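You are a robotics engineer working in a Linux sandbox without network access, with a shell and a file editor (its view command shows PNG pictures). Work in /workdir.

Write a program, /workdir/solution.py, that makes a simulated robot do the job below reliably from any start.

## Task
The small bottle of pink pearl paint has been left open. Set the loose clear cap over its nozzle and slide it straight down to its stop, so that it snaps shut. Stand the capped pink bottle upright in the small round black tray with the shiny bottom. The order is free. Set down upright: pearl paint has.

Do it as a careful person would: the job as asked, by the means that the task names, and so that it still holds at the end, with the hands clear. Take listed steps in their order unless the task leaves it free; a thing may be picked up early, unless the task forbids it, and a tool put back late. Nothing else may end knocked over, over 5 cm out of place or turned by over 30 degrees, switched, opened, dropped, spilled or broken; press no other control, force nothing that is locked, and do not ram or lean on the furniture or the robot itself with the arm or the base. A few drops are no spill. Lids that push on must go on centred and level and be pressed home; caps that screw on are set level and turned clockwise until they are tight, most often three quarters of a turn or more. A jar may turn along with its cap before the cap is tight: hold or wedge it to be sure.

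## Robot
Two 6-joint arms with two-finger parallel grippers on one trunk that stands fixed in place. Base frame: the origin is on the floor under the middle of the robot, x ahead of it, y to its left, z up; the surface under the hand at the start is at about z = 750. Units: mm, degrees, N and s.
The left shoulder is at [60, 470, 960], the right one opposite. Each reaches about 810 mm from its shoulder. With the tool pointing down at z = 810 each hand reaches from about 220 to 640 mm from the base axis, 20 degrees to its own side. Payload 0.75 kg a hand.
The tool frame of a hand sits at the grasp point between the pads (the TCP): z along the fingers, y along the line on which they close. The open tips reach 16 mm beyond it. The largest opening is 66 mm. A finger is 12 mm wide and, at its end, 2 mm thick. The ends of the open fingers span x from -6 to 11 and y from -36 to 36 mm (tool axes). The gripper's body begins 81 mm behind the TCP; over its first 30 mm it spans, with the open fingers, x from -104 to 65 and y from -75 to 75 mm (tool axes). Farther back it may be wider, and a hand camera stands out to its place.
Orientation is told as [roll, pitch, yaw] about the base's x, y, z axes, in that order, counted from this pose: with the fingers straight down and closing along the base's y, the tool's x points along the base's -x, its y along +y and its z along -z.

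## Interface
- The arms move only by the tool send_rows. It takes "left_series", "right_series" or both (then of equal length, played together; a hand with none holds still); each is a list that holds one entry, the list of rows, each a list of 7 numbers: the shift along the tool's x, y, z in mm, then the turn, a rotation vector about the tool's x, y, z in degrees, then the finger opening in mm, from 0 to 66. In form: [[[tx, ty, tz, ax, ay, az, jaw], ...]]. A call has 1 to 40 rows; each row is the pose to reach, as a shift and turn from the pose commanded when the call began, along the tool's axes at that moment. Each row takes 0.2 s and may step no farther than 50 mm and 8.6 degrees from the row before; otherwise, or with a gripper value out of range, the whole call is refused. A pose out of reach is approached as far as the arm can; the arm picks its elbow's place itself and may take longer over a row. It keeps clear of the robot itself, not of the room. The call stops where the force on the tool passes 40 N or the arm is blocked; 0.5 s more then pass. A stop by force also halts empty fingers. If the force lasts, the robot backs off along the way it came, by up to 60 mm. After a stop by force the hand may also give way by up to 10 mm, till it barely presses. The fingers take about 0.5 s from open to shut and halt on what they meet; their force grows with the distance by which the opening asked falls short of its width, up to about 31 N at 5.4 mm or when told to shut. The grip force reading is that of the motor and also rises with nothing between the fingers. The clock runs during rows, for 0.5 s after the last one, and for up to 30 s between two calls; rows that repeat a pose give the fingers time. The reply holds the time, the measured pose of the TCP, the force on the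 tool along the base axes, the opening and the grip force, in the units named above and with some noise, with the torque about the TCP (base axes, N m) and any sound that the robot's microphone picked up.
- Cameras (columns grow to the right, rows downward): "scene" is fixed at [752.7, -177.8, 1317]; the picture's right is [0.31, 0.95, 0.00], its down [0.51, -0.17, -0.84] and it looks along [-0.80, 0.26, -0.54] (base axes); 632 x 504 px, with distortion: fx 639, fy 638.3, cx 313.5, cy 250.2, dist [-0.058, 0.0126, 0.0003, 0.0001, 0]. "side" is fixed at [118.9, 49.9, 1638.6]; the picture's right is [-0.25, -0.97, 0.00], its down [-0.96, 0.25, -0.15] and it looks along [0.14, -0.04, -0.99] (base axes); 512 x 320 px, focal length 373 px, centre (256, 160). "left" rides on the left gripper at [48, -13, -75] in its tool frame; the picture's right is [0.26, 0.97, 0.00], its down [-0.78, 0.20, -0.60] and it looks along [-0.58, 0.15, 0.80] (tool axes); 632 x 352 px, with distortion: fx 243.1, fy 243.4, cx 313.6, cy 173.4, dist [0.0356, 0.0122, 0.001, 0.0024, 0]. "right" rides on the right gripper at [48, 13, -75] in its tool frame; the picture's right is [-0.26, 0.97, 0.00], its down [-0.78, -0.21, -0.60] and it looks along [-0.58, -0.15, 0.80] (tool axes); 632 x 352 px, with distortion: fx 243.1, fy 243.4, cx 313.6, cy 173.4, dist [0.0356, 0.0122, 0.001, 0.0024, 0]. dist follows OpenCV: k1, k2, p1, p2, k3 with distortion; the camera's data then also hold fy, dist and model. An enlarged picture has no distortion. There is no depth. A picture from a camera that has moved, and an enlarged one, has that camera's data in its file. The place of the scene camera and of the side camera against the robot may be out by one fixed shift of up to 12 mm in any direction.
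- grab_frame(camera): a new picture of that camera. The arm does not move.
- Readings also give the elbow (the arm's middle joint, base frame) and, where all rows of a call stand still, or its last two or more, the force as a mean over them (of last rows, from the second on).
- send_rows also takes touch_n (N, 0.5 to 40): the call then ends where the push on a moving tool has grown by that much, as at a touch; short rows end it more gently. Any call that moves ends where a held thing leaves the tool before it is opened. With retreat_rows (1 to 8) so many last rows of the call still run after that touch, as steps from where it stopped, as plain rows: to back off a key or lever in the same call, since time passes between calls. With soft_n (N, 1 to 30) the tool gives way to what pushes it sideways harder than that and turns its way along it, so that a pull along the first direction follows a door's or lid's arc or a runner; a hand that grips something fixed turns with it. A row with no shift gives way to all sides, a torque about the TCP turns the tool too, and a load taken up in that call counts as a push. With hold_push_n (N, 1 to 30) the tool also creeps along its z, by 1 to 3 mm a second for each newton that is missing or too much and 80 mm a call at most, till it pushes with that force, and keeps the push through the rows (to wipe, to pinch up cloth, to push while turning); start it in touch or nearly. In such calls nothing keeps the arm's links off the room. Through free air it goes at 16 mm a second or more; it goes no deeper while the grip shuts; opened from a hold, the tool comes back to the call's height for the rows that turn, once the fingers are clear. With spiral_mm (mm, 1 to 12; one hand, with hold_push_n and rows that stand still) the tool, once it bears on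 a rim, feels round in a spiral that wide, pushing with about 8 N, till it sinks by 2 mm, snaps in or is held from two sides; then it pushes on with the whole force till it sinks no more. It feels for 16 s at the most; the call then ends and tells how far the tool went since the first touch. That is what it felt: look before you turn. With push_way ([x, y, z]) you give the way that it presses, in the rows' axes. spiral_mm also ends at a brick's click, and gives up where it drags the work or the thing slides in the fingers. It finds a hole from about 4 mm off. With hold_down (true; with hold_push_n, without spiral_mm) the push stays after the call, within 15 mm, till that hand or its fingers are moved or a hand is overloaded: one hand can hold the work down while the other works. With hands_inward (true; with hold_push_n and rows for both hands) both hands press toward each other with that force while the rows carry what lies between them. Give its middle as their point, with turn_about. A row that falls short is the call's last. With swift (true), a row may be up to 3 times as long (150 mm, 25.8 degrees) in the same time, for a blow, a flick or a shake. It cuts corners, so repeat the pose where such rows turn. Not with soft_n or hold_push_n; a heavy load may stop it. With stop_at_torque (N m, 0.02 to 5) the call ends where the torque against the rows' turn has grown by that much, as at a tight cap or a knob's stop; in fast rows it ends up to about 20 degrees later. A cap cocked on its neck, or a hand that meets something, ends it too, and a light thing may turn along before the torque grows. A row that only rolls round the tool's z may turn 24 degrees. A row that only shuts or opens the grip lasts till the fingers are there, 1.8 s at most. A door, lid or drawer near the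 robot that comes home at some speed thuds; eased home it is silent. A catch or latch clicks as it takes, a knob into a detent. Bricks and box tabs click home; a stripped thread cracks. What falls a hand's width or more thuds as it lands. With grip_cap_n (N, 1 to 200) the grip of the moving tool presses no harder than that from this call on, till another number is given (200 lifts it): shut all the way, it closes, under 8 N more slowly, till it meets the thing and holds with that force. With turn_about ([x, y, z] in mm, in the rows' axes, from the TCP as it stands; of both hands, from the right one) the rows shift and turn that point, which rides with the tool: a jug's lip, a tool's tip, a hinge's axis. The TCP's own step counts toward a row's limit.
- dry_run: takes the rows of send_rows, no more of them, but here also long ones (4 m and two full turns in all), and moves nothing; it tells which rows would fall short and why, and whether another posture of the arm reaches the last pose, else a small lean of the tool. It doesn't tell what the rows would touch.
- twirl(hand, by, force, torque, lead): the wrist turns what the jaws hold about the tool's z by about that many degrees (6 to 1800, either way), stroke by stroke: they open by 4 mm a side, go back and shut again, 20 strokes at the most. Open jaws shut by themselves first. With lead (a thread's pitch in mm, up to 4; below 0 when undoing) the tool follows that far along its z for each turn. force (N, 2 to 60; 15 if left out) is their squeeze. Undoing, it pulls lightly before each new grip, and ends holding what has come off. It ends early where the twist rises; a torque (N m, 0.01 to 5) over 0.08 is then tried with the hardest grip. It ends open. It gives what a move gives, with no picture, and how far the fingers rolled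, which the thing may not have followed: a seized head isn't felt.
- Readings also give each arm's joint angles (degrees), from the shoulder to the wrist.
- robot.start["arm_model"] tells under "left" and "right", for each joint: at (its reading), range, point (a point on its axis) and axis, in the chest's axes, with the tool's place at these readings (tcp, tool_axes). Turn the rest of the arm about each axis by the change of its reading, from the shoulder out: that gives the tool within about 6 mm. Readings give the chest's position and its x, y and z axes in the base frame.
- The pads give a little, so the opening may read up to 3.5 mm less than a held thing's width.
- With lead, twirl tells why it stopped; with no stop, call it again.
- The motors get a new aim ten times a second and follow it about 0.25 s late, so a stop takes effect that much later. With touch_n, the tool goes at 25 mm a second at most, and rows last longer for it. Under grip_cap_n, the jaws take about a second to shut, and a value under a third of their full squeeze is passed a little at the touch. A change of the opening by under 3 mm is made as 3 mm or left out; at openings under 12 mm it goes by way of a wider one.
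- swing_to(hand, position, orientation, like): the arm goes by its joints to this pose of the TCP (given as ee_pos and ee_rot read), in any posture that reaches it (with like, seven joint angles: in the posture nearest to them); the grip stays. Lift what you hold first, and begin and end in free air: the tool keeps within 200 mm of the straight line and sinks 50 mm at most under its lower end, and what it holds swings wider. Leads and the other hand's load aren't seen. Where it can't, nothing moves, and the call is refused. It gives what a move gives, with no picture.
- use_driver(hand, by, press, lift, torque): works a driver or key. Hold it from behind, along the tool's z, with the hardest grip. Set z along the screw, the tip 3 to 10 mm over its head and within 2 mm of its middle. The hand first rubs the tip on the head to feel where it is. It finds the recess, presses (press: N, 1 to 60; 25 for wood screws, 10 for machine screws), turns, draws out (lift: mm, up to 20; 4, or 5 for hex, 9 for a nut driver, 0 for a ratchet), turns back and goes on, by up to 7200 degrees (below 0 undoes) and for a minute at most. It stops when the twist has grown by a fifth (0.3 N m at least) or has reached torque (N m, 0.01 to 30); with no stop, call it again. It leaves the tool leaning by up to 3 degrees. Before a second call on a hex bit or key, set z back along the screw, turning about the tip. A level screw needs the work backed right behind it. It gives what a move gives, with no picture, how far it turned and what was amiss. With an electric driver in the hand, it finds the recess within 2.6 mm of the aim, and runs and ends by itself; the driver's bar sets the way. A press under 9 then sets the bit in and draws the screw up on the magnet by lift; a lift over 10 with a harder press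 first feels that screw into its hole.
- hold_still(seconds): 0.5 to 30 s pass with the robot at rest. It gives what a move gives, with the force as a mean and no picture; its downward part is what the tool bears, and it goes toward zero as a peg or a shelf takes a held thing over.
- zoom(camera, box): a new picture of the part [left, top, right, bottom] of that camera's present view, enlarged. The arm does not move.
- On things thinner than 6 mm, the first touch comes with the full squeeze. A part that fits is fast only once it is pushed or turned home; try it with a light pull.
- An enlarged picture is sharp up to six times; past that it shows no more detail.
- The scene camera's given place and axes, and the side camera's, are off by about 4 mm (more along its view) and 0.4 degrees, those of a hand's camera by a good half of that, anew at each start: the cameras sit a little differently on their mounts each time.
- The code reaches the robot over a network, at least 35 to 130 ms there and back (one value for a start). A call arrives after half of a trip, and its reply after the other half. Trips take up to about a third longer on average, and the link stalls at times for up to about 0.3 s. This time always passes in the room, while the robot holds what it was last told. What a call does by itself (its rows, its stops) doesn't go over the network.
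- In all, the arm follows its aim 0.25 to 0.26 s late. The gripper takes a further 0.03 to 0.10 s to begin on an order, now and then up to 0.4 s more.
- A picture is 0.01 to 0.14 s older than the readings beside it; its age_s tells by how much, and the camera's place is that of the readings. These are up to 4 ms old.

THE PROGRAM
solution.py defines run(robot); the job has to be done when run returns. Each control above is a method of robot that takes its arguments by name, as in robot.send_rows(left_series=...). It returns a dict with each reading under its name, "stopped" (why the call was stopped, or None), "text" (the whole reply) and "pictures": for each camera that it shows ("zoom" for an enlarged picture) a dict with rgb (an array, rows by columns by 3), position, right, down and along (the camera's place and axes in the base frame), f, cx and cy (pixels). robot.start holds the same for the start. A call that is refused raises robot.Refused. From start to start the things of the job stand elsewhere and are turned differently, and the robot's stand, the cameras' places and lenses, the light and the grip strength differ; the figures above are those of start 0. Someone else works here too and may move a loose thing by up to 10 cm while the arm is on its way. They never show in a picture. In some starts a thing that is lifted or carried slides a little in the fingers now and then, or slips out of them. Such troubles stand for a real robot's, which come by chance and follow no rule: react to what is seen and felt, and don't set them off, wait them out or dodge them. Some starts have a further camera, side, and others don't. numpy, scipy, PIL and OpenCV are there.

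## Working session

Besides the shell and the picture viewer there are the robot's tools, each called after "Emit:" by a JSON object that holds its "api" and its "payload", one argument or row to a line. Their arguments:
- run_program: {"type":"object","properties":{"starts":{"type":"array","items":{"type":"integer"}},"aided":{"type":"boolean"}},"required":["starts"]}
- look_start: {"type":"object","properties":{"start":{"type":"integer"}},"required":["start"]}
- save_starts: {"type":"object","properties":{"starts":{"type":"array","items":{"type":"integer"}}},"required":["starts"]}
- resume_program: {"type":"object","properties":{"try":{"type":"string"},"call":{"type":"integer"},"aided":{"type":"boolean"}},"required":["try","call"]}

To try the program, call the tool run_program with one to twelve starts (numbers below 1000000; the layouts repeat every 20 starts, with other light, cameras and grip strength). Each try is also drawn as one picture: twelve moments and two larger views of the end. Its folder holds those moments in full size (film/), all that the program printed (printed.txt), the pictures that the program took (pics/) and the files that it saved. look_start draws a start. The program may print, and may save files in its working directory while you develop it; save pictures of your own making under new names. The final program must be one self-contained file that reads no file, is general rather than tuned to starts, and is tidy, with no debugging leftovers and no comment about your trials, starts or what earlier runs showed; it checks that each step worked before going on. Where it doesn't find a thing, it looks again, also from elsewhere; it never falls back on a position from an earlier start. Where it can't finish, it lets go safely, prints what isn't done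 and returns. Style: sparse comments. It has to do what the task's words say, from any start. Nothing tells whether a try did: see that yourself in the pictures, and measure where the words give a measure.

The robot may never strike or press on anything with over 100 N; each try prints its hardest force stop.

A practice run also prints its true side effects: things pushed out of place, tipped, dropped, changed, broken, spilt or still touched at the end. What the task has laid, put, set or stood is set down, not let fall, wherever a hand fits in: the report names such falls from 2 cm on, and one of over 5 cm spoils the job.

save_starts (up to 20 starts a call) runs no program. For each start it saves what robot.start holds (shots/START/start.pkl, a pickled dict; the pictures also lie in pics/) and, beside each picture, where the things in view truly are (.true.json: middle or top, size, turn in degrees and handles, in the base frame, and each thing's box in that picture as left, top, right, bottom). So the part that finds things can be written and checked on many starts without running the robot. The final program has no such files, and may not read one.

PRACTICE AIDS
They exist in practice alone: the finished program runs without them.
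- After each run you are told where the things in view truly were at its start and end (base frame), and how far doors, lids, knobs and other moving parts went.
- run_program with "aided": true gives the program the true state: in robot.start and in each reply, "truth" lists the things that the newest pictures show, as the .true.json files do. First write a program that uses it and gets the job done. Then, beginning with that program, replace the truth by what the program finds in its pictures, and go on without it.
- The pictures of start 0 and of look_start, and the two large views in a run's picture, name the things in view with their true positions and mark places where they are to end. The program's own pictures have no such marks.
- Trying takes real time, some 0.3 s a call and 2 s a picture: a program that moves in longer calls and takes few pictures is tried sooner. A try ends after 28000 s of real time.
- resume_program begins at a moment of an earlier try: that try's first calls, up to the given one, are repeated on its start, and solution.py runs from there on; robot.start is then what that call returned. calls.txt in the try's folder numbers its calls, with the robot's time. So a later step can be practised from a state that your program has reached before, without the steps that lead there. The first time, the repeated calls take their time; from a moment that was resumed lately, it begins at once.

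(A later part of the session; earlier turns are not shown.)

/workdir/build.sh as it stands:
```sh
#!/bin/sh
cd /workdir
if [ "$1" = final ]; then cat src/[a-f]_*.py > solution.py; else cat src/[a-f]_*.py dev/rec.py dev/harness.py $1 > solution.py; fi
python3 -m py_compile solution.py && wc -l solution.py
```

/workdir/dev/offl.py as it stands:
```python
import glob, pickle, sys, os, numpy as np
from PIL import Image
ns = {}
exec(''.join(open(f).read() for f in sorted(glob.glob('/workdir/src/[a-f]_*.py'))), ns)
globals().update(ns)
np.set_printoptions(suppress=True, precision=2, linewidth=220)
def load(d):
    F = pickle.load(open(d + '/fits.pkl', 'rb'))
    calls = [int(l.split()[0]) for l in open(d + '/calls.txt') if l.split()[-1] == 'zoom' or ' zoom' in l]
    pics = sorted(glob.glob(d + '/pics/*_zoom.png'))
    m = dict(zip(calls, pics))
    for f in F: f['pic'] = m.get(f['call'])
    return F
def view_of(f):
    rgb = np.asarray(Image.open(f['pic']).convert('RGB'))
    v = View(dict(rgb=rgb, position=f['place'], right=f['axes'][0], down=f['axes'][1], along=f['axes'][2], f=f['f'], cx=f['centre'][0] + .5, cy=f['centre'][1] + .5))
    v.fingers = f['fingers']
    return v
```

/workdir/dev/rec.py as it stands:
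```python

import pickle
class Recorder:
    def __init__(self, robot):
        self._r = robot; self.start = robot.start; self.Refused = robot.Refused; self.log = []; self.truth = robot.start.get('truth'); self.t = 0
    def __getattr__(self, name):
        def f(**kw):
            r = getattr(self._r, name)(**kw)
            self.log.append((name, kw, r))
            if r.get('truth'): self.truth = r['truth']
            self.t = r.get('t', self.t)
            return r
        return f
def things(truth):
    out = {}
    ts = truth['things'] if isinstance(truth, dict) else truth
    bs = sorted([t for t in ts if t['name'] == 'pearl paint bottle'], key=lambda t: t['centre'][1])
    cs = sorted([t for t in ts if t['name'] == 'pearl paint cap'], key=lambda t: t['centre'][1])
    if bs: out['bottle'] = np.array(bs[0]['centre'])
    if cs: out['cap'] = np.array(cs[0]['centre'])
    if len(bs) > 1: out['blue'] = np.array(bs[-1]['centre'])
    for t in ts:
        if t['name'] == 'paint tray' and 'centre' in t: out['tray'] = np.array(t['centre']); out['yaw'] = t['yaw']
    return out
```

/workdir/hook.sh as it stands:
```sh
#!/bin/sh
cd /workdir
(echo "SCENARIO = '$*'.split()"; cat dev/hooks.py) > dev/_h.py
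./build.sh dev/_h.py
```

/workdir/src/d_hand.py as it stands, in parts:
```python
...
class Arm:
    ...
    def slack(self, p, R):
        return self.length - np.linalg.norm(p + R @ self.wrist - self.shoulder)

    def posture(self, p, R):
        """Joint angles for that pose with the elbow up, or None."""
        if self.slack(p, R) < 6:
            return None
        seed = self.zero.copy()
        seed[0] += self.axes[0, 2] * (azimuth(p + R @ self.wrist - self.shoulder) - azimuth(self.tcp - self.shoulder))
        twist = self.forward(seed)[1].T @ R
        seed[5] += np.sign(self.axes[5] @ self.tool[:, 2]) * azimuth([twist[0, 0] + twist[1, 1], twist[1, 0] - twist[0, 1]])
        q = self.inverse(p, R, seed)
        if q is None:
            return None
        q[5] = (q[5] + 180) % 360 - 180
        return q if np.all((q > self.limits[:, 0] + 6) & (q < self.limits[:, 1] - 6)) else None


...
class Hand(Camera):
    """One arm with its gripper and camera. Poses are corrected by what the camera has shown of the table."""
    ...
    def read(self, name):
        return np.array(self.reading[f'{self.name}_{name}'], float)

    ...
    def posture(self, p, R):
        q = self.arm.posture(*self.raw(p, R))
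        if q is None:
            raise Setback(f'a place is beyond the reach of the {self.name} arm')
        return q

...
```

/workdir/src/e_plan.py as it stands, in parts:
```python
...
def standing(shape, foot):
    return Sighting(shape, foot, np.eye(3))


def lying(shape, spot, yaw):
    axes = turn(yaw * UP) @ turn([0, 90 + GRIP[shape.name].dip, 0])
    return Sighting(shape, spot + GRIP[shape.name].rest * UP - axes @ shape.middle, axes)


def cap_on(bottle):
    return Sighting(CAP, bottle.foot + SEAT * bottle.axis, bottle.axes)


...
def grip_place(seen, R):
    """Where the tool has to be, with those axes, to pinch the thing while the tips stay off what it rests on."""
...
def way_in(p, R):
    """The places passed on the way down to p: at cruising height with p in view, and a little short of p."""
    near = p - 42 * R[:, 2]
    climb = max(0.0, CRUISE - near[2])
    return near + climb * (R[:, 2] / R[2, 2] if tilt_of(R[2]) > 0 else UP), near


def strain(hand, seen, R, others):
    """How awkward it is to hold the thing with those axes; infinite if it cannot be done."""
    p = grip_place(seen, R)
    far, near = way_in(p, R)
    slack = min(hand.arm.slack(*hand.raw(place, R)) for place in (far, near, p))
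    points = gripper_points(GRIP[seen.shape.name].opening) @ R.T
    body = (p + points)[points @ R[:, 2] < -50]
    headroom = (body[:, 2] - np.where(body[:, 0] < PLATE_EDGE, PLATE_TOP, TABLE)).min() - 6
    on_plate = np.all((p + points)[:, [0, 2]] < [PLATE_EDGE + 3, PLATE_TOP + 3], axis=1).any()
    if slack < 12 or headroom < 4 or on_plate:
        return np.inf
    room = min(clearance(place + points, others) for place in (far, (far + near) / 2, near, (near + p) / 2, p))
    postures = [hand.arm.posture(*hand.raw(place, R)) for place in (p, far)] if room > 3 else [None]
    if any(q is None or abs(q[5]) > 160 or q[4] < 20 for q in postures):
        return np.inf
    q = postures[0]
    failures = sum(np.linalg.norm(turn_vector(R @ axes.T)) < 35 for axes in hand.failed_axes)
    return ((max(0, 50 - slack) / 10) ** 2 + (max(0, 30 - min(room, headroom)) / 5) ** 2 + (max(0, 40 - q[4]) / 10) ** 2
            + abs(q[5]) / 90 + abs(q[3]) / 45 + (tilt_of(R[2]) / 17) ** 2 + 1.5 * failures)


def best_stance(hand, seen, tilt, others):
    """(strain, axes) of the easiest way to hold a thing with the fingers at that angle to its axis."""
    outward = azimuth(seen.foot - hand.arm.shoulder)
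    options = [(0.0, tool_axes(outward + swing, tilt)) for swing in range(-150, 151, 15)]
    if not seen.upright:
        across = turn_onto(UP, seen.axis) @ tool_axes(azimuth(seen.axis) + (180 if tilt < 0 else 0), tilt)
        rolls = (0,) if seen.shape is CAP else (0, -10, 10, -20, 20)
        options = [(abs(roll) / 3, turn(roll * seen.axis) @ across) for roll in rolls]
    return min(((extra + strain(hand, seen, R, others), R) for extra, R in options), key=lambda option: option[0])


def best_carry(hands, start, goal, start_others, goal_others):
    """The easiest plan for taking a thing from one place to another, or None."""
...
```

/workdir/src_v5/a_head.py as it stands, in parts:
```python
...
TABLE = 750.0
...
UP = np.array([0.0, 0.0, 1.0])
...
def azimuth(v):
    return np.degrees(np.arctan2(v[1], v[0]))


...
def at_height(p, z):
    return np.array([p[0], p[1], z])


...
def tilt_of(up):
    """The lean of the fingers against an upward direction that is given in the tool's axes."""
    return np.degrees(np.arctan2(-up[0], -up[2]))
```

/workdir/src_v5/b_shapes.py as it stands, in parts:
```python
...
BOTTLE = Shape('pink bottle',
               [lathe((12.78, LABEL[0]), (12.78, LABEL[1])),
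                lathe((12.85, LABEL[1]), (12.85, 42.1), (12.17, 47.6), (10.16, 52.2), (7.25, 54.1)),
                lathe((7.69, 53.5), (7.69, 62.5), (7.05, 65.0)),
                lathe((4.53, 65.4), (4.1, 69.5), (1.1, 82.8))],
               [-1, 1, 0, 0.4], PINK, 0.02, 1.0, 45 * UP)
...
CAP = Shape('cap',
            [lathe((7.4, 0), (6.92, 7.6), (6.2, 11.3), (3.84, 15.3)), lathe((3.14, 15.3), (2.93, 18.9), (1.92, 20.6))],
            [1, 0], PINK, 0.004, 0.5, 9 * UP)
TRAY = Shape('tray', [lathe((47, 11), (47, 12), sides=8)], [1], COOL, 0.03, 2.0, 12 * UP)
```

```bash
cd /workdir && sed -n '/HOOK neck_drag/,$p' runs/033_start142/log.txt | grep -vE "weigh_up|>> (rearr|cap_b|let_go|free_h|recover|restand)|load |kept|identify 0.[0-3]|like|!! (rest|rearr)" | sed -E 's/tray \[.*//; s/ F \[[^]]*\]//; s/cap \[[^]]*\]//' | cut -c1-130 | sed -n '43,68p'
```

```text
 272.6 174 go l [289.4  95.  809.8] err [-0.2 -0.8 -0.3] jaw 43.9  
 274.7 175 go l [288.5  95.1 887.7] err [-0.9  0.1 -0.3] jaw 43.9  
 276.3 177   fit 86 pink bottle identify 0.66 1.00 foot [262.9 125.1 761.1] axis [ 40.6 -40.5  -0. ]
 276.3 177 >> pick  bottle [295.  97. 763.] 
 316.9 180 go r [307.6  81.8 885.7] err [ 2.3 -1.1 -2.3] jaw 66.0  
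 316.9 182   fit 88 pink bottle identify 0.69 1.00 foot [261.7 130.5 761. ] axis [ 42.7 -38.1  -2.2]
 320.5 184 go r [307.1  89.5 887.3] err [ 0.8 -1.2 -0.7] jaw 43.9  
 323.2 185 go r [306.6  90.1 800.1] err [ 0.3 -0.6 -1.6] jaw 43.9  
 323.2 186   fit 90 pink bottle track 0.68 1.00 foot [261.2 128.1 759.7] axis [ 42.9 -38.   -1.8]
 323.2 186 go r [306.6  90.1 800.1] err [ 19.2 -14.7  33.5] jaw 43.9  
 323.2 186 !! pick Setback a place is beyond the reach of the right arm
 330.4 190 >> pick  bottle [295.  97. 763.] 
 365.9 191 go l [305.9  88.8 884.2] err [-1.   1.2 -3.8] jaw 66.0  
 365.9 193   fit 92 blue bottle identify 0.64 1.00 foot [361.  244.  745.9] axis [ 0.2  0.5 57.3]
 365.9 194   fit 93 pink bottle identify 0.66 1.00 foot [265.1 122.3 761.7] axis [ 40.7 -40.3  -1.6]
 368.5 195 go l [305.4  88.3 884.5] err [-3.   9.  -3.5] jaw 43.9  
 368.5 195 !! pick Setback a place is beyond the reach of the left arm
 372.0 197 >> pick  bottle [295.  97. 763.] 
 409.7 198 go r [310.4  79.8 884.1] err [ 2.1  0.4 -3.9] jaw 63.9  
 411.1 201   fit 95 pink bottle identify 0.68 1.00 foot [261.8 130.1 760.7] axis [ 42.7 -38.1  -2. ]
 414.7 203 go r [308.7  89.  884.3] err [ 1.4 -0.6 -3.7] jaw 43.9  
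 417.4 204 go r [307.7  90.8 800.4] err [ 0.4  1.2 -0.2] jaw 43.9  
 417.4 205   fit 97 pink bottle track 0.67 1.00 foot [261.3 128.1 759.4] axis [ 42.8 -38.   -1.8]
 417.4 205 go r [307.7  90.8 800.4] err [ 20.  -13.8  34.3] jaw 43.9  
 417.4 205 !! pick Setback a place is beyond the reach of the right arm
 424.8 209 >> pick  bottle [295.  97. 763.] 
```

```bash
cd /workdir && cat > dev/feas3.py <<'E'
import sys, pickle, time
sys.path.insert(0, 'dev')
from offl import *
class Rb: pass
r = Rb(); r.start = pickle.load(open('shots/2/start.pkl', 'rb'))
hands = [Hand(r, 'right'), Hand(r, 'left')]
for x, y in ((270, 0), (300, 0), (330, 0), (360, 0), (300, 90), (330, 90), (300, 150), (330, 150)):
    row = []
    for yaw in (-135, -90, -65, -45, -25, 25, 45, 65, 90, 135):
        spot = np.array([x, y, TABLE], float); s = lying(BOTTLE, spot, yaw)
        p = best_carry(hands, s, standing(BOTTLE, spot), [], [])
        row.append('     -    ' if not p else '%4.0f%s s%-3.0f' % (p.effort, p.hand.name[0], p.hand.arm.slack(grip_place(s, p.first), p.first)))
    print(x, y, *row, flush=True)
E
time python3 dev/feas3.py
```

```text
270 0      -          -       36r s153   36r s118   35r s81    35l s81    36l s118   36l s154      -          -    
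300 0      -       40r s170   36r s136   36r s100   35r s63    35l s63    36l s100   36l s136   40l s170      -    
330 0      -       38r s153   36r s117   35r s81    39r s44    39l s44    35l s81    36l s117   38l s153      -    
360 0   58r s170   38r s135   36r s97    36r s61    58r s51    58l s52    36l s61    36l s97    38l s135   58l s170
300 90      -       37l s62    36r s62    43l s51    37l s62    35l s130   35l s167   36l s204   39l s242      -    
330 90      -       37r s78    36r s45    58r s39    47l s43    35l s108   36l s145   36l s182   39l s222      -    
300 150      -       34l s115   34l s100   34l s99    34l s108   35l s170   35l s206   36l s243   38l s284      -    
330 150   52l s128   35l s100   34l s82    34l s79    34l s87    35l s147   35l s182   36l s219   38l s261      -    
real	0m52.584s
user	0m51.914s
sys	0m0.158s
```

```bash
cd /workdir && cat > dev/feas4.py <<'E'
import sys, pickle, time
sys.path.insert(0, 'dev')
from offl import *
class Rb: pass
r = Rb(); r.start = pickle.load(open('shots/2/start.pkl', 'rb'))
hands = [Hand(r, 'right'), Hand(r, 'left')]
print(hands[0].arm.limits.T)
for x, y, yaw in ((295, 97, -45), (295, 97, -42), (295, 97, 45), (300, 0, -45)):
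    spot = np.array([x, y, TABLE], float); s = lying(BOTTLE, spot, yaw)
    for h in hands:
        p = best_carry([h], s, standing(BOTTLE, spot), [], [])
        if p:
            g = grip_place(s, p.first)
            print(x, y, yaw, h.name, '%.0f' % p.effort, p.first[:, 2], 'slack', [int(h.arm.slack(a, p.first)) for a in (*way_in(g, p.first), g)], h.arm.posture(g, p.first), h.arm.posture(way_in(g, p.first)[0], p.first))
E
python3 dev/feas4.py
```

```text
[[-175. -104.    2. -175.    4. -175.]
 [ 175.   70.  178.  175.  126.  175.]]
295 97 -45 right 54 [-0.44  0.61 -0.66] slack [79, 63, 52] [  55.22   60.8    59.06   57.67   57.18 -116.24] [  41.52   42.9    70.56   52.37   70.87 -118.24]
295 97 -45 left 39 [-0.42  0.42 -0.81] slack [28, 35, 59] [55.3  56.43 62.29  6.08 96.85  9.04] [ 54.85  52.35  46.57   6.46 116.58  10.85]
295 97 -42 right 54 [-0.47  0.58 -0.66] slack [65, 54, 45] [  54.98   62.37   55.74   56.15   60.51 -116.34] [  41.4    45.83   64.95   51.1    74.79 -117.92]
295 97 -42 left 38 [-0.44  0.39 -0.81] slack [29, 36, 60] [54.72 56.19 62.78  7.49 96.35 11.13] [ 54.17  51.93  47.37   7.92 115.91  13.33]
295 97 45 left 35 [-0.42 -0.42 -0.81] slack [165, 174, 175] [ 43.68  38.35 100.6   47.38  53.07  55.18] [40.4  24.17 97.99 39.58 67.02 66.38]
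300 0 -45 right 36 [-0.42  0.42 -0.81] slack [95, 102, 100] [51.28 48.88 78.06 43.91 57.49 70.35] [48.48 36.48 76.31 38.76 69.74 78.73]
```

```bash
cd /workdir && cat > dev/feas5.py <<'E'
import sys, pickle, json, glob
sys.path.insert(0, 'dev')
from offl import *
from rec import things
class Rb: pass
for n in range(20):
    r = Rb(); r.start = pickle.load(open(f'shots/{n}/start.pkl', 'rb'))
    hands = [Hand(r, 'right'), Hand(r, 'left')]
    T = things(json.load(open(glob.glob(f'shots/{n}/pics/*scene.true.json')[0])))
    cap, bottle, tray = standing(CAP, at_height(T['cap'], TABLE)), standing(BOTTLE, at_height(T['bottle'], TABLE)), standing(TRAY, at_height(T['tray'], TABLE))
    out = []
    for p in (best_carry(hands, cap, cap_on(bottle), [bottle, tray], [tray]), best_carry(hands, bottle, standing(BOTTLE, tray.foot + 2 * UP), [tray], [tray])):
        out.append('none' if not p else '%4.1f %s t%2.0f y%4.0f' % (p.effort, p.hand.name[0], tilt_of(p.first[2]), azimuth(-p.first[:, 0])))
    print(n, *out, sep=' | ')
E
python3 dev/feas5.py > /tmp/before.txt; python3 - <<'E'
def sub(f, a, b):
    s = open(f).read(); assert s.count(a) == 1, (f, a, s.count(a)); open(f, 'w').write(s.replace(a, b))
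d, e = 'src/d_hand.py', 'src/e_plan.py'
sub(d, """    def posture(self, p, R):
        \"\"\"Joint angles""", """    def margin(self, q):
        return min((q - self.limits[:, 0]).min(), (self.limits[:, 1] - q).min())

    def posture(self, p, R):
        \"\"\"Joint angles""")
sub(d, "return q if np.all((q > self.limits[:, 0] + 6) & (q < self.limits[:, 1] - 6)) else None", "return q if self.margin(q) > 3 else None")
sub(e, "if any(q is None or abs(q[5]) > 160 or q[4] < 20 for q in postures):", "if any(q is None or hand.arm.margin(q) < 6 or abs(q[5]) > 160 or q[4] < 20 for q in postures):")
sub(e, """    q = postures[0]
""", """    q, margin = postures[0], min(map(hand.arm.margin, postures))
""")
s = open(e).read()
a = s.index("    return ((max(0, 50 - slack)"); b = s.index("def best_stance")
s = s[:a] + """    shortfalls = [(50 - slack) / 10, (30 - min(room, headroom)) / 5, (40 - q[4]) / 10, (15 - margin) / 2]
    return (sum(max(0, short) ** 2 for short in shortfalls) + abs(q[5]) / 90 + abs(q[3]) / 45
            + (tilt_of(R[2]) / 17) ** 2 + 1.5 * failures ** 2)


""" + s[b:]
open(e, 'w').write(s)
E
python3 dev/feas5.py > /tmp/after.txt; paste /tmp/before.txt /tmp/after.txt; python3 dev/feas4.py
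```

```text
[[-175. -104.    2. -175.    4. -175.]
 [ 175.   70.  178.  175.  126.  175.]]
295 97 -45 right 60 [-0.32  0.51 -0.8 ] slack [57, 64, 52] [58.33 58.11 59.32 42.89 52.52 76.13] [55.93 44.75 61.52 38.43 62.45 82.74]
295 97 -45 left 46 [-0.42  0.42 -0.81] slack [28, 35, 59] [55.3  56.43 62.29  6.08 96.85  9.04] [ 54.85  52.35  46.57   6.46 116.58  10.85]
295 97 -42 right 62 [-0.34  0.5  -0.8 ] slack [50, 57, 47] [58.06 59.3  56.85 42.35 55.44 74.54] [55.62 46.32 58.56 38.34 65.52 80.92]
295 97 -42 left 44 [-0.44  0.39 -0.81] slack [29, 36, 60] [54.72 56.19 62.78  7.49 96.35 11.13] [ 54.17  51.93  47.37   7.92 115.91  13.33]
295 97 45 left 35 [-0.42 -0.42 -0.81] slack [165, 174, 175] [ 43.68  38.35 100.6   47.38  53.07  55.18] [40.4  24.17 97.99 39.58 67.02 66.38]
300 0 -45 right 36 [-0.42  0.42 -0.81] slack [95, 102, 100] [51.28 48.88 78.06 43.91 57.49 70.35] [48.48 36.48 76.31 38.76 69.74 78.73]Traceback (most recent call last):
  File "/workdir/dev/feas5.py", line 9, in <module>
    T = things(json.load(open(glob.glob(f'shots/{n}/pics/*scene.true.json')[0])))
  File "/workdir/dev/rec.py", line 19, in things
    if bs: out['bottle'] = np.array(bs[0]['centre'])
                           ^^
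NameError: name 'np' is not defined
Traceback (most recent call last):
  File "/workdir/dev/feas5.py", line 9, in <module>
    T = things(json.load(open(glob.glob(f'shots/{n}/pics/*scene.true.json')[0])))
  File "/workdir/dev/rec.py", line 19, in things
    if bs: out['bottle'] = np.array(bs[0]['centre'])
                           ^^
NameError: name 'np' is not defined
```

```bash
cd /workdir && sed -i 's/^from rec import things/import rec; rec.np = np; things = rec.things/' dev/feas5.py && python3 dev/feas5.py > /tmp/after.txt && sed 's#/workdir/src/#/workdir/src_v5/#' dev/offl.py > dev/offl5.py && sed 's/from offl import/from offl5 import/' dev/feas5.py > /tmp/f5.py && python3 /tmp/f5.py > /tmp/before.txt; paste /tmp/before.txt /tmp/after.txt
```

```text
0 |  1.0 r t-0 y -33 |  3.9 l t-0 y -70	0 |  1.0 r t-0 y -33 |  3.9 l t-0 y -70
1 |  0.7 r t10 y  48 |  3.9 l t-0 y -58	1 |  0.7 r t10 y  48 |  3.9 l t-0 y -58
2 |  1.7 r t10 y  83 |  6.4 l t10 y -64	2 |  1.7 r t10 y  83 |  6.4 l t10 y -64
3 | 12.5 r t10 y-166 |  5.1 r t10 y  45	3 | 12.5 r t10 y-166 |  5.1 r t10 y  45
4 |  0.3 r t-0 y  53 |  4.1 l t-0 y -52	4 |  0.3 r t-0 y  53 |  4.1 l t-0 y -52
5 |  1.7 r t10 y  93 |  6.2 l t10 y -64	5 |  1.7 r t10 y  93 |  6.2 l t10 y -64
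6 |  5.4 r t10 y  74 |  5.0 r t10 y  47	6 |  5.4 r t10 y  74 |  5.0 r t10 y  47
7 |  7.0 r t10 y 164 |  6.4 r t10 y  49	7 |  7.0 r t10 y 164 |  6.4 r t10 y  49
8 |  4.0 r t10 y-172 |  6.4 r t10 y  58	8 |  4.0 r t10 y-172 |  6.4 r t10 y  58
9 |  0.2 r t-0 y  29 |  5.0 l t10 y -59	9 |  0.2 r t-0 y  29 |  5.0 l t10 y -59
10 |  1.6 r t10 y  93 |  5.3 l t10 y -56	10 |  1.6 r t10 y  93 |  5.3 l t10 y -56
11 |  2.5 r t10 y 100 |  5.0 r t10 y  46	11 |  2.5 r t10 y 100 |  5.0 r t10 y  46
12 |  1.1 r t10 y  40 |  3.9 l t-0 y -54	12 |  1.1 r t10 y  40 |  3.9 l t-0 y -54
13 |  1.5 r t10 y  87 |  3.9 l t-0 y -66	13 |  1.5 r t10 y  87 |  3.9 l t-0 y -66
14 |  0.1 r t-0 y  52 |  4.8 l t-0 y -69	14 |  0.1 r t-0 y  52 |  4.8 l t-0 y -69
15 |  2.9 r t10 y 138 |  6.8 l t10 y -58	15 |  2.9 r t10 y 138 |  6.8 l t10 y -58
16 |  0.0 r t-0 y  44 |  5.0 l t10 y -62	16 |  0.0 r t-0 y  44 |  5.0 l t10 y -62
17 |  1.5 r t10 y  78 |  5.2 l t10 y -61	17 |  1.5 r t10 y  78 |  5.2 l t10 y -61
18 |  1.9 r t10 y 104 |  9.6 r t20 y  95	18 |  1.9 r t10 y 104 |  9.8 r t20 y  95
19 |  2.3 r t10 y  89 |  7.5 r t10 y  49	19 |  2.3 r t10 y  89 |  8.5 r t10 y  49
```

```bash
cd /workdir && ./hook.sh neck_drag moved_bottle2 && cp -r src src_v6
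```

```text
1495 solution.py
```

Emit:
{"api": "run_program", "payload": {
  "starts": [142,158,139,144],
  "aided": true
}}

```text
start 142: the program ran to its end; ended at 252 s after 184 calls; force stops 0; side effects: none; picture: runs/034_start142/film.png
truly, at the start (base frame, mm): pearl paint bottle middle [305.0, -38.0, 791.0], turned -54.0 degrees; paint tray top [286.0, 198.0, 752.0], turned 91.0 degrees; pearl paint cap middle [360.0, 250.0, 826.0], turned -90.0 degrees; chiffon rosette middle [416.0, -220.0, 755.0]; pearl paint cap middle [320.0, -120.0, 760.0], turned -90.0 degrees; pearl paint bottle middle [360.0, 250.0, 791.0], turned -90.0 degrees; paint tray middle [286.0, 198.0, 756.0], turned 91.0 degrees; chiffon rosette middle [408.0, -281.0, 755.0]; glitter glue cap middle [625.0, -255.0, 826.0], turned -102.0 degrees; sealed kraft envelope middle [559.0, -61.0, 750.0], turned -92.0 degrees; sunflower card middle [558.0, -49.0, 751.0], turned -92.0 degrees; paper pad middle [464.0, 296.0, 752.0], turned -110.0 degrees; left trim rosette middle [561.0, 99.0, 760.0]; coloured pencil middle [578.0, -271.0, 753.0], turned -168.0 degrees; glitter glue bottle middle [625.0, -255.0, 791.0], turned -102.0 degrees; old card front middle [505.0, -365.0, 750.0], turned -94.0 degrees
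truly, at the end (base frame, mm): pearl paint bottle middle [287.0, 197.0, 793.0], turned 14.0 degrees; paint tray top [286.0, 198.0, 752.0], turned 91.0 degrees; pearl paint cap middle [360.0, 250.0, 826.0], turned -90.0 degrees; pearl paint cap middle [287.0, 197.0, 827.0], turned -92.0 degrees; pearl paint bottle middle [360.0, 250.0, 791.0], turned -90.0 degrees; chiffon rosette middle [408.0, -281.0, 755.0]; punch lever middle [518.0, 475.0, 806.0], turned to -0.0 degrees (shut 0.0, open 20.0); paper pad middle [464.0, 296.0, 752.0], turned -110.0 degrees; paint tray middle [286.0, 198.0, 756.0], turned 91.0 degrees; chiffon rosette middle [416.0, -220.0, 755.0]; chiffon ribbon middle [412.0, -548.0, 750.0], its own corners [[384.0, -436.0, 750.0], [384.0, -658.0, 751.0], [434.0, -661.0, 750.0], [434.0, -438.0, 750.0]], 100% lying open; old card front middle [505.0, -365.0, 750.0], turned -94.0 degrees; card kit pack middle [512.0, 321.0, 756.0], turned -110.0 degrees; circle punch middle [485.0, 455.0, 775.0], turned -90.0 degrees; card strip middle [455.0, 565.0, 750.0], turned -86.0 degrees; cream rosette middle [586.0, 323.0, 767.0]
truly, parts that move: punch lever turns from 0 (shut) to 20 (open) degrees: -0 at the start, -0 to -0 on the way, -0 at the end; punch ram slides from 0 (shut) to 16 (open) mm: -0 at the start, -0 to -0 on the way, -0 at the end; front flap turns from 0 (shut) to 175 (open) degrees: -0 at the start, -0 to -0 on the way, -0 at the end
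HOOK moved_bottle2
HOOK neck_drag
Setback: the pink bottle has slid to its neck.
The pink bottle stands capped in the tray.

start 158: the program ran to its end; ended at 496 s after 273 calls; force stops 0; side effects: none; picture: runs/034_start158/film.png
truly, at the start (base frame, mm): pearl paint bottle middle [375.0, -101.0, 791.0], turned 126.0 degrees; paint tray top [353.0, 93.0, 752.0], turned 69.0 degrees; pearl paint cap middle [410.0, 200.0, 826.0], turned -90.0 degrees; paint tray middle [353.0, 93.0, 756.0], turned 69.0 degrees; chiffon rosette middle [458.0, -331.0, 755.0]; chiffon rosette middle [466.0, -270.0, 755.0]; pearl paint bottle middle [410.0, 200.0, 791.0], turned -90.0 degrees; pearl paint cap middle [370.0, -170.0, 760.0], turned -90.0 degrees; glitter glue cap middle [675.0, -305.0, 826.0], turned -102.0 degrees; old card front middle [555.0, -415.0, 750.0], turned -94.0 degrees; coloured pencil middle [628.0, -321.0, 753.0], turned -168.0 degrees; glitter glue bottle middle [675.0, -305.0, 791.0], turned -102.0 degrees; paper pad middle [514.0, 246.0, 752.0], turned -110.0 degrees; glitter glue cap middle [738.0, -325.0, 826.0], turned -102.0 degrees; chiffon ribbon middle [462.0, -598.0, 750.0], its own corners [[434.0, -486.0, 750.0], [434.0, -708.0, 751.0], [484.0, -711.0, 750.0], [484.0, -488.0, 750.0]], 100% lying open; left trim rosette middle [611.0, 49.0, 760.0]
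truly, at the end (base frame, mm): pearl paint bottle middle [354.0, 88.0, 793.0], turned 33.0 degrees; paint tray top [353.0, 93.0, 752.0], turned 69.0 degrees; pearl paint cap middle [410.0, 200.0, 826.0], turned -90.0 degrees; chiffon rosette middle [458.0, -331.0, 755.0]; pearl paint bottle middle [410.0, 200.0, 791.0], turned -90.0 degrees; chiffon rosette middle [466.0, -270.0, 755.0]; punch lever middle [568.0, 425.0, 806.0], turned to -0.0 degrees (shut 0.0, open 20.0); punch ram middle [565.0, 425.0, 786.0], slid to -0.0 (shut 0.0, open 16.0); pearl paint cap middle [354.0, 88.0, 827.0], turned 150.0 degrees; card strip middle [505.0, 515.0, 750.0], turned -86.0 degrees; paper pad middle [514.0, 246.0, 752.0], turned -110.0 degrees; circle punch middle [535.0, 405.0, 775.0], turned -90.0 degrees; old card front middle [555.0, -415.0, 750.0], turned -94.0 degrees; chiffon ribbon middle [462.0, -598.0, 750.0], its own corners [[434.0, -486.0, 750.0], [434.0, -708.0, 751.0], [484.0, -711.0, 750.0], [484.0, -488.0, 750.0]], 100% lying open; card kit pack middle [562.0, 271.0, 756.0], turned -110.0 degrees; paint tray middle [353.0, 93.0, 756.0], turned 69.0 degrees
truly, parts that move: punch lever turns from 0 (shut) to 20 (open) degrees: -0 at the start, -0 to -0 on the way, -0 at the end; punch ram slides from 0 (shut) to 16 (open) mm: -0 at the start, -0 to -0 on the way, -0 at the end; front flap turns from 0 (shut) to 175 (open) degrees: -0 at the start, -0 to -0 on the way, -0 at the end
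HOOK moved_bottle2
HOOK neck_drag
Setback: the pink bottle has slipped out.
Setback: a place is beyond the reach of the left arm.
The pink bottle stands capped in the tray.

start 139: the program ran to its end; ended at 360 s after 217 calls; force stops 0; side effects: none; picture: runs/034_start139/film.png
truly, at the start (base frame, mm): pearl paint bottle middle [374.0, -112.0, 791.0], turned 122.0 degrees; paint tray top [336.0, 69.0, 752.0], turned 15.0 degrees; pearl paint cap middle [410.0, 200.0, 826.0], turned -90.0 degrees; paint tray middle [336.0, 69.0, 756.0], turned 15.0 degrees; chiffon rosette middle [458.0, -331.0, 755.0]; chiffon rosette middle [466.0, -270.0, 755.0]; pearl paint cap middle [370.0, -170.0, 760.0], turned -90.0 degrees; pearl paint bottle middle [410.0, 200.0, 791.0], turned -90.0 degrees; old card front middle [555.0, -415.0, 750.0], turned -94.0 degrees; left trim rosette middle [611.0, 49.0, 760.0]; glitter glue cap middle [675.0, -305.0, 826.0], turned -102.0 degrees; middle trim rosette middle [621.0, 13.0, 761.0]; coloured pencil middle [628.0, -321.0, 753.0], turned -168.0 degrees; paper pad middle [514.0, 246.0, 752.0], turned -110.0 degrees; right trim rosette middle [633.0, -25.0, 762.0]; sunflower card middle [608.0, -99.0, 751.0], turned -92.0 degrees
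truly, at the end (base frame, mm): pearl paint bottle middle [337.0, 72.0, 793.0], turned 38.0 degrees; paint tray top [336.0, 69.0, 752.0], turned 15.0 degrees; pearl paint cap middle [410.0, 200.0, 826.0], turned -90.0 degrees; chiffon rosette middle [458.0, -331.0, 755.0]; pearl paint bottle middle [410.0, 200.0, 791.0], turned -90.0 degrees; chiffon rosette middle [466.0, -270.0, 755.0]; punch lever middle [568.0, 425.0, 806.0], turned to -0.0 degrees (shut 0.0, open 20.0); punch ram middle [565.0, 425.0, 786.0], slid to -0.0 (shut 0.0, open 16.0); card strip middle [505.0, 515.0, 750.0], turned -86.0 degrees; paper pad middle [514.0, 246.0, 752.0], turned -110.0 degrees; pearl paint cap middle [337.0, 72.0, 827.0], turned 144.0 degrees; old card front middle [555.0, -415.0, 750.0], turned -94.0 degrees; circle punch middle [535.0, 405.0, 775.0], turned -90.0 degrees; chiffon ribbon middle [462.0, -598.0, 750.0], its own corners [[434.0, -486.0, 750.0], [434.0, -708.0, 751.0], [484.0, -711.0, 750.0], [484.0, -488.0, 750.0]], 100% lying open; card kit pack middle [562.0, 271.0, 756.0], turned -110.0 degrees; paint tray middle [336.0, 69.0, 756.0], turned 15.0 degrees
truly, parts that move: punch lever turns from 0 (shut) to 20 (open) degrees: -0 at the start, -0 to -0 on the way, -0 at the end; punch ram slides from 0 (shut) to 16 (open) mm: -0 at the start, -0 to -0 on the way, -0 at the end; front flap turns from 0 (shut) to 175 (open) degrees: -0 at the start, -0 to -0 on the way, -0 at the end
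HOOK moved_bottle2
HOOK neck_drag
Setback: the pink bottle has slipped out.
The pink bottle stands capped in the tray.

start 144: the program ran to its end; ended at 233 s after 165 calls; force stops 0; side effects: none; picture: runs/034_start144/film.png
truly, at the start (base frame, mm): pearl paint bottle middle [237.0, 45.0, 791.0], turned 125.0 degrees; paint tray top [263.0, 162.0, 752.0], turned 19.0 degrees; pearl paint cap middle [320.0, -120.0, 760.0], turned -90.0 degrees; chiffon rosette middle [416.0, -220.0, 755.0]; chiffon rosette middle [408.0, -281.0, 755.0]; pearl paint cap middle [360.0, 250.0, 826.0], turned -90.0 degrees; sealed kraft envelope middle [559.0, -61.0, 750.0], turned -92.0 degrees; sunflower card middle [558.0, -49.0, 751.0], turned -92.0 degrees; paint tray middle [263.0, 162.0, 756.0], turned 19.0 degrees; pearl paint bottle middle [360.0, 250.0, 791.0], turned -90.0 degrees; glitter glue cap middle [625.0, -255.0, 826.0], turned -102.0 degrees; right trim rosette middle [583.0, 25.0, 762.0]; coloured pencil middle [578.0, -271.0, 753.0], turned -168.0 degrees; middle trim rosette middle [571.0, 63.0, 761.0]; old card front middle [505.0, -365.0, 750.0], turned -94.0 degrees; glitter glue bottle middle [625.0, -255.0, 791.0], turned -102.0 degrees
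truly, at the end (base frame, mm): pearl paint bottle middle [262.0, 163.0, 793.0], turned 168.0 degrees; paint tray top [263.0, 162.0, 752.0], turned 19.0 degrees; pearl paint cap middle [360.0, 250.0, 826.0], turned -90.0 degrees; pearl paint bottle middle [360.0, 250.0, 791.0], turned -90.0 degrees; pearl paint cap middle [262.0, 163.0, 827.0], turned -30.0 degrees; chiffon rosette middle [408.0, -281.0, 755.0]; punch lever middle [518.0, 475.0, 806.0], turned to -0.0 degrees (shut 0.0, open 20.0); paper pad middle [464.0, 296.0, 752.0], turned -110.0 degrees; chiffon rosette middle [416.0, -220.0, 755.0]; chiffon ribbon middle [412.0, -548.0, 750.0], its own corners [[384.0, -436.0, 750.0], [384.0, -658.0, 751.0], [434.0, -661.0, 750.0], [434.0, -438.0, 750.0]], 100% lying open; old card front middle [505.0, -365.0, 750.0], turned -94.0 degrees; card kit pack middle [512.0, 321.0, 756.0], turned -110.0 degrees; circle punch middle [485.0, 455.0, 775.0], turned -90.0 degrees; paint tray middle [263.0, 162.0, 756.0], turned 19.0 degrees; card strip middle [455.0, 565.0, 750.0], turned -86.0 degrees; cream rosette middle [586.0, 323.0, 767.0]
truly, parts that move: punch lever turns from 0 (shut) to 20 (open) degrees: -0 at the start, -0 to -0 on the way, -0 at the end; punch ram slides from 0 (shut) to 16 (open) mm: -0 at the start, -0 to -0 on the way, -0 at the end
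HOOK moved_bottle2
HOOK neck_drag
Setback: the pink bottle has slid to its neck.
The pink bottle stands capped in the tray.
```

```bash
cd /workdir && ./build.sh final && python3 - <<'E'
import ast, re
s = open('solution.py').read(); t = ast.parse(s)
names = [n.name for n in ast.walk(t) if isinstance(n, (ast.FunctionDef, ast.ClassDef))] + [x.id for n in t.body if isinstance(n, ast.Assign) for tt in n.targets for x in ast.walk(tt) if isinstance(x, ast.Name)]
print('unused:', [n for n in names if len(re.findall(r'\b%s\b' % n, s)) < 2])
for fn in ast.walk(t):
    if isinstance(fn, ast.FunctionDef):
        st = {x.id for x in ast.walk(fn) if isinstance(x, ast.Name) and isinstance(x.ctx, ast.Store)} | {a.arg for a in fn.args.args}
        ld = {x.id for x in ast.walk(fn) if isinstance(x, ast.Name) and isinstance(x.ctx, ast.Load)}
        if st - ld - {'_', 'self'}: print(fn.name, st - ld)
print('longest line', max(map(len, s.splitlines())), 'suspicious:', re.findall(r'.*(?:truth|open\(|pickle|imwrite|debug|trial).*', s))
E
```

```text
1303 solution.py
unused: []
longest line 125 suspicious: []
```

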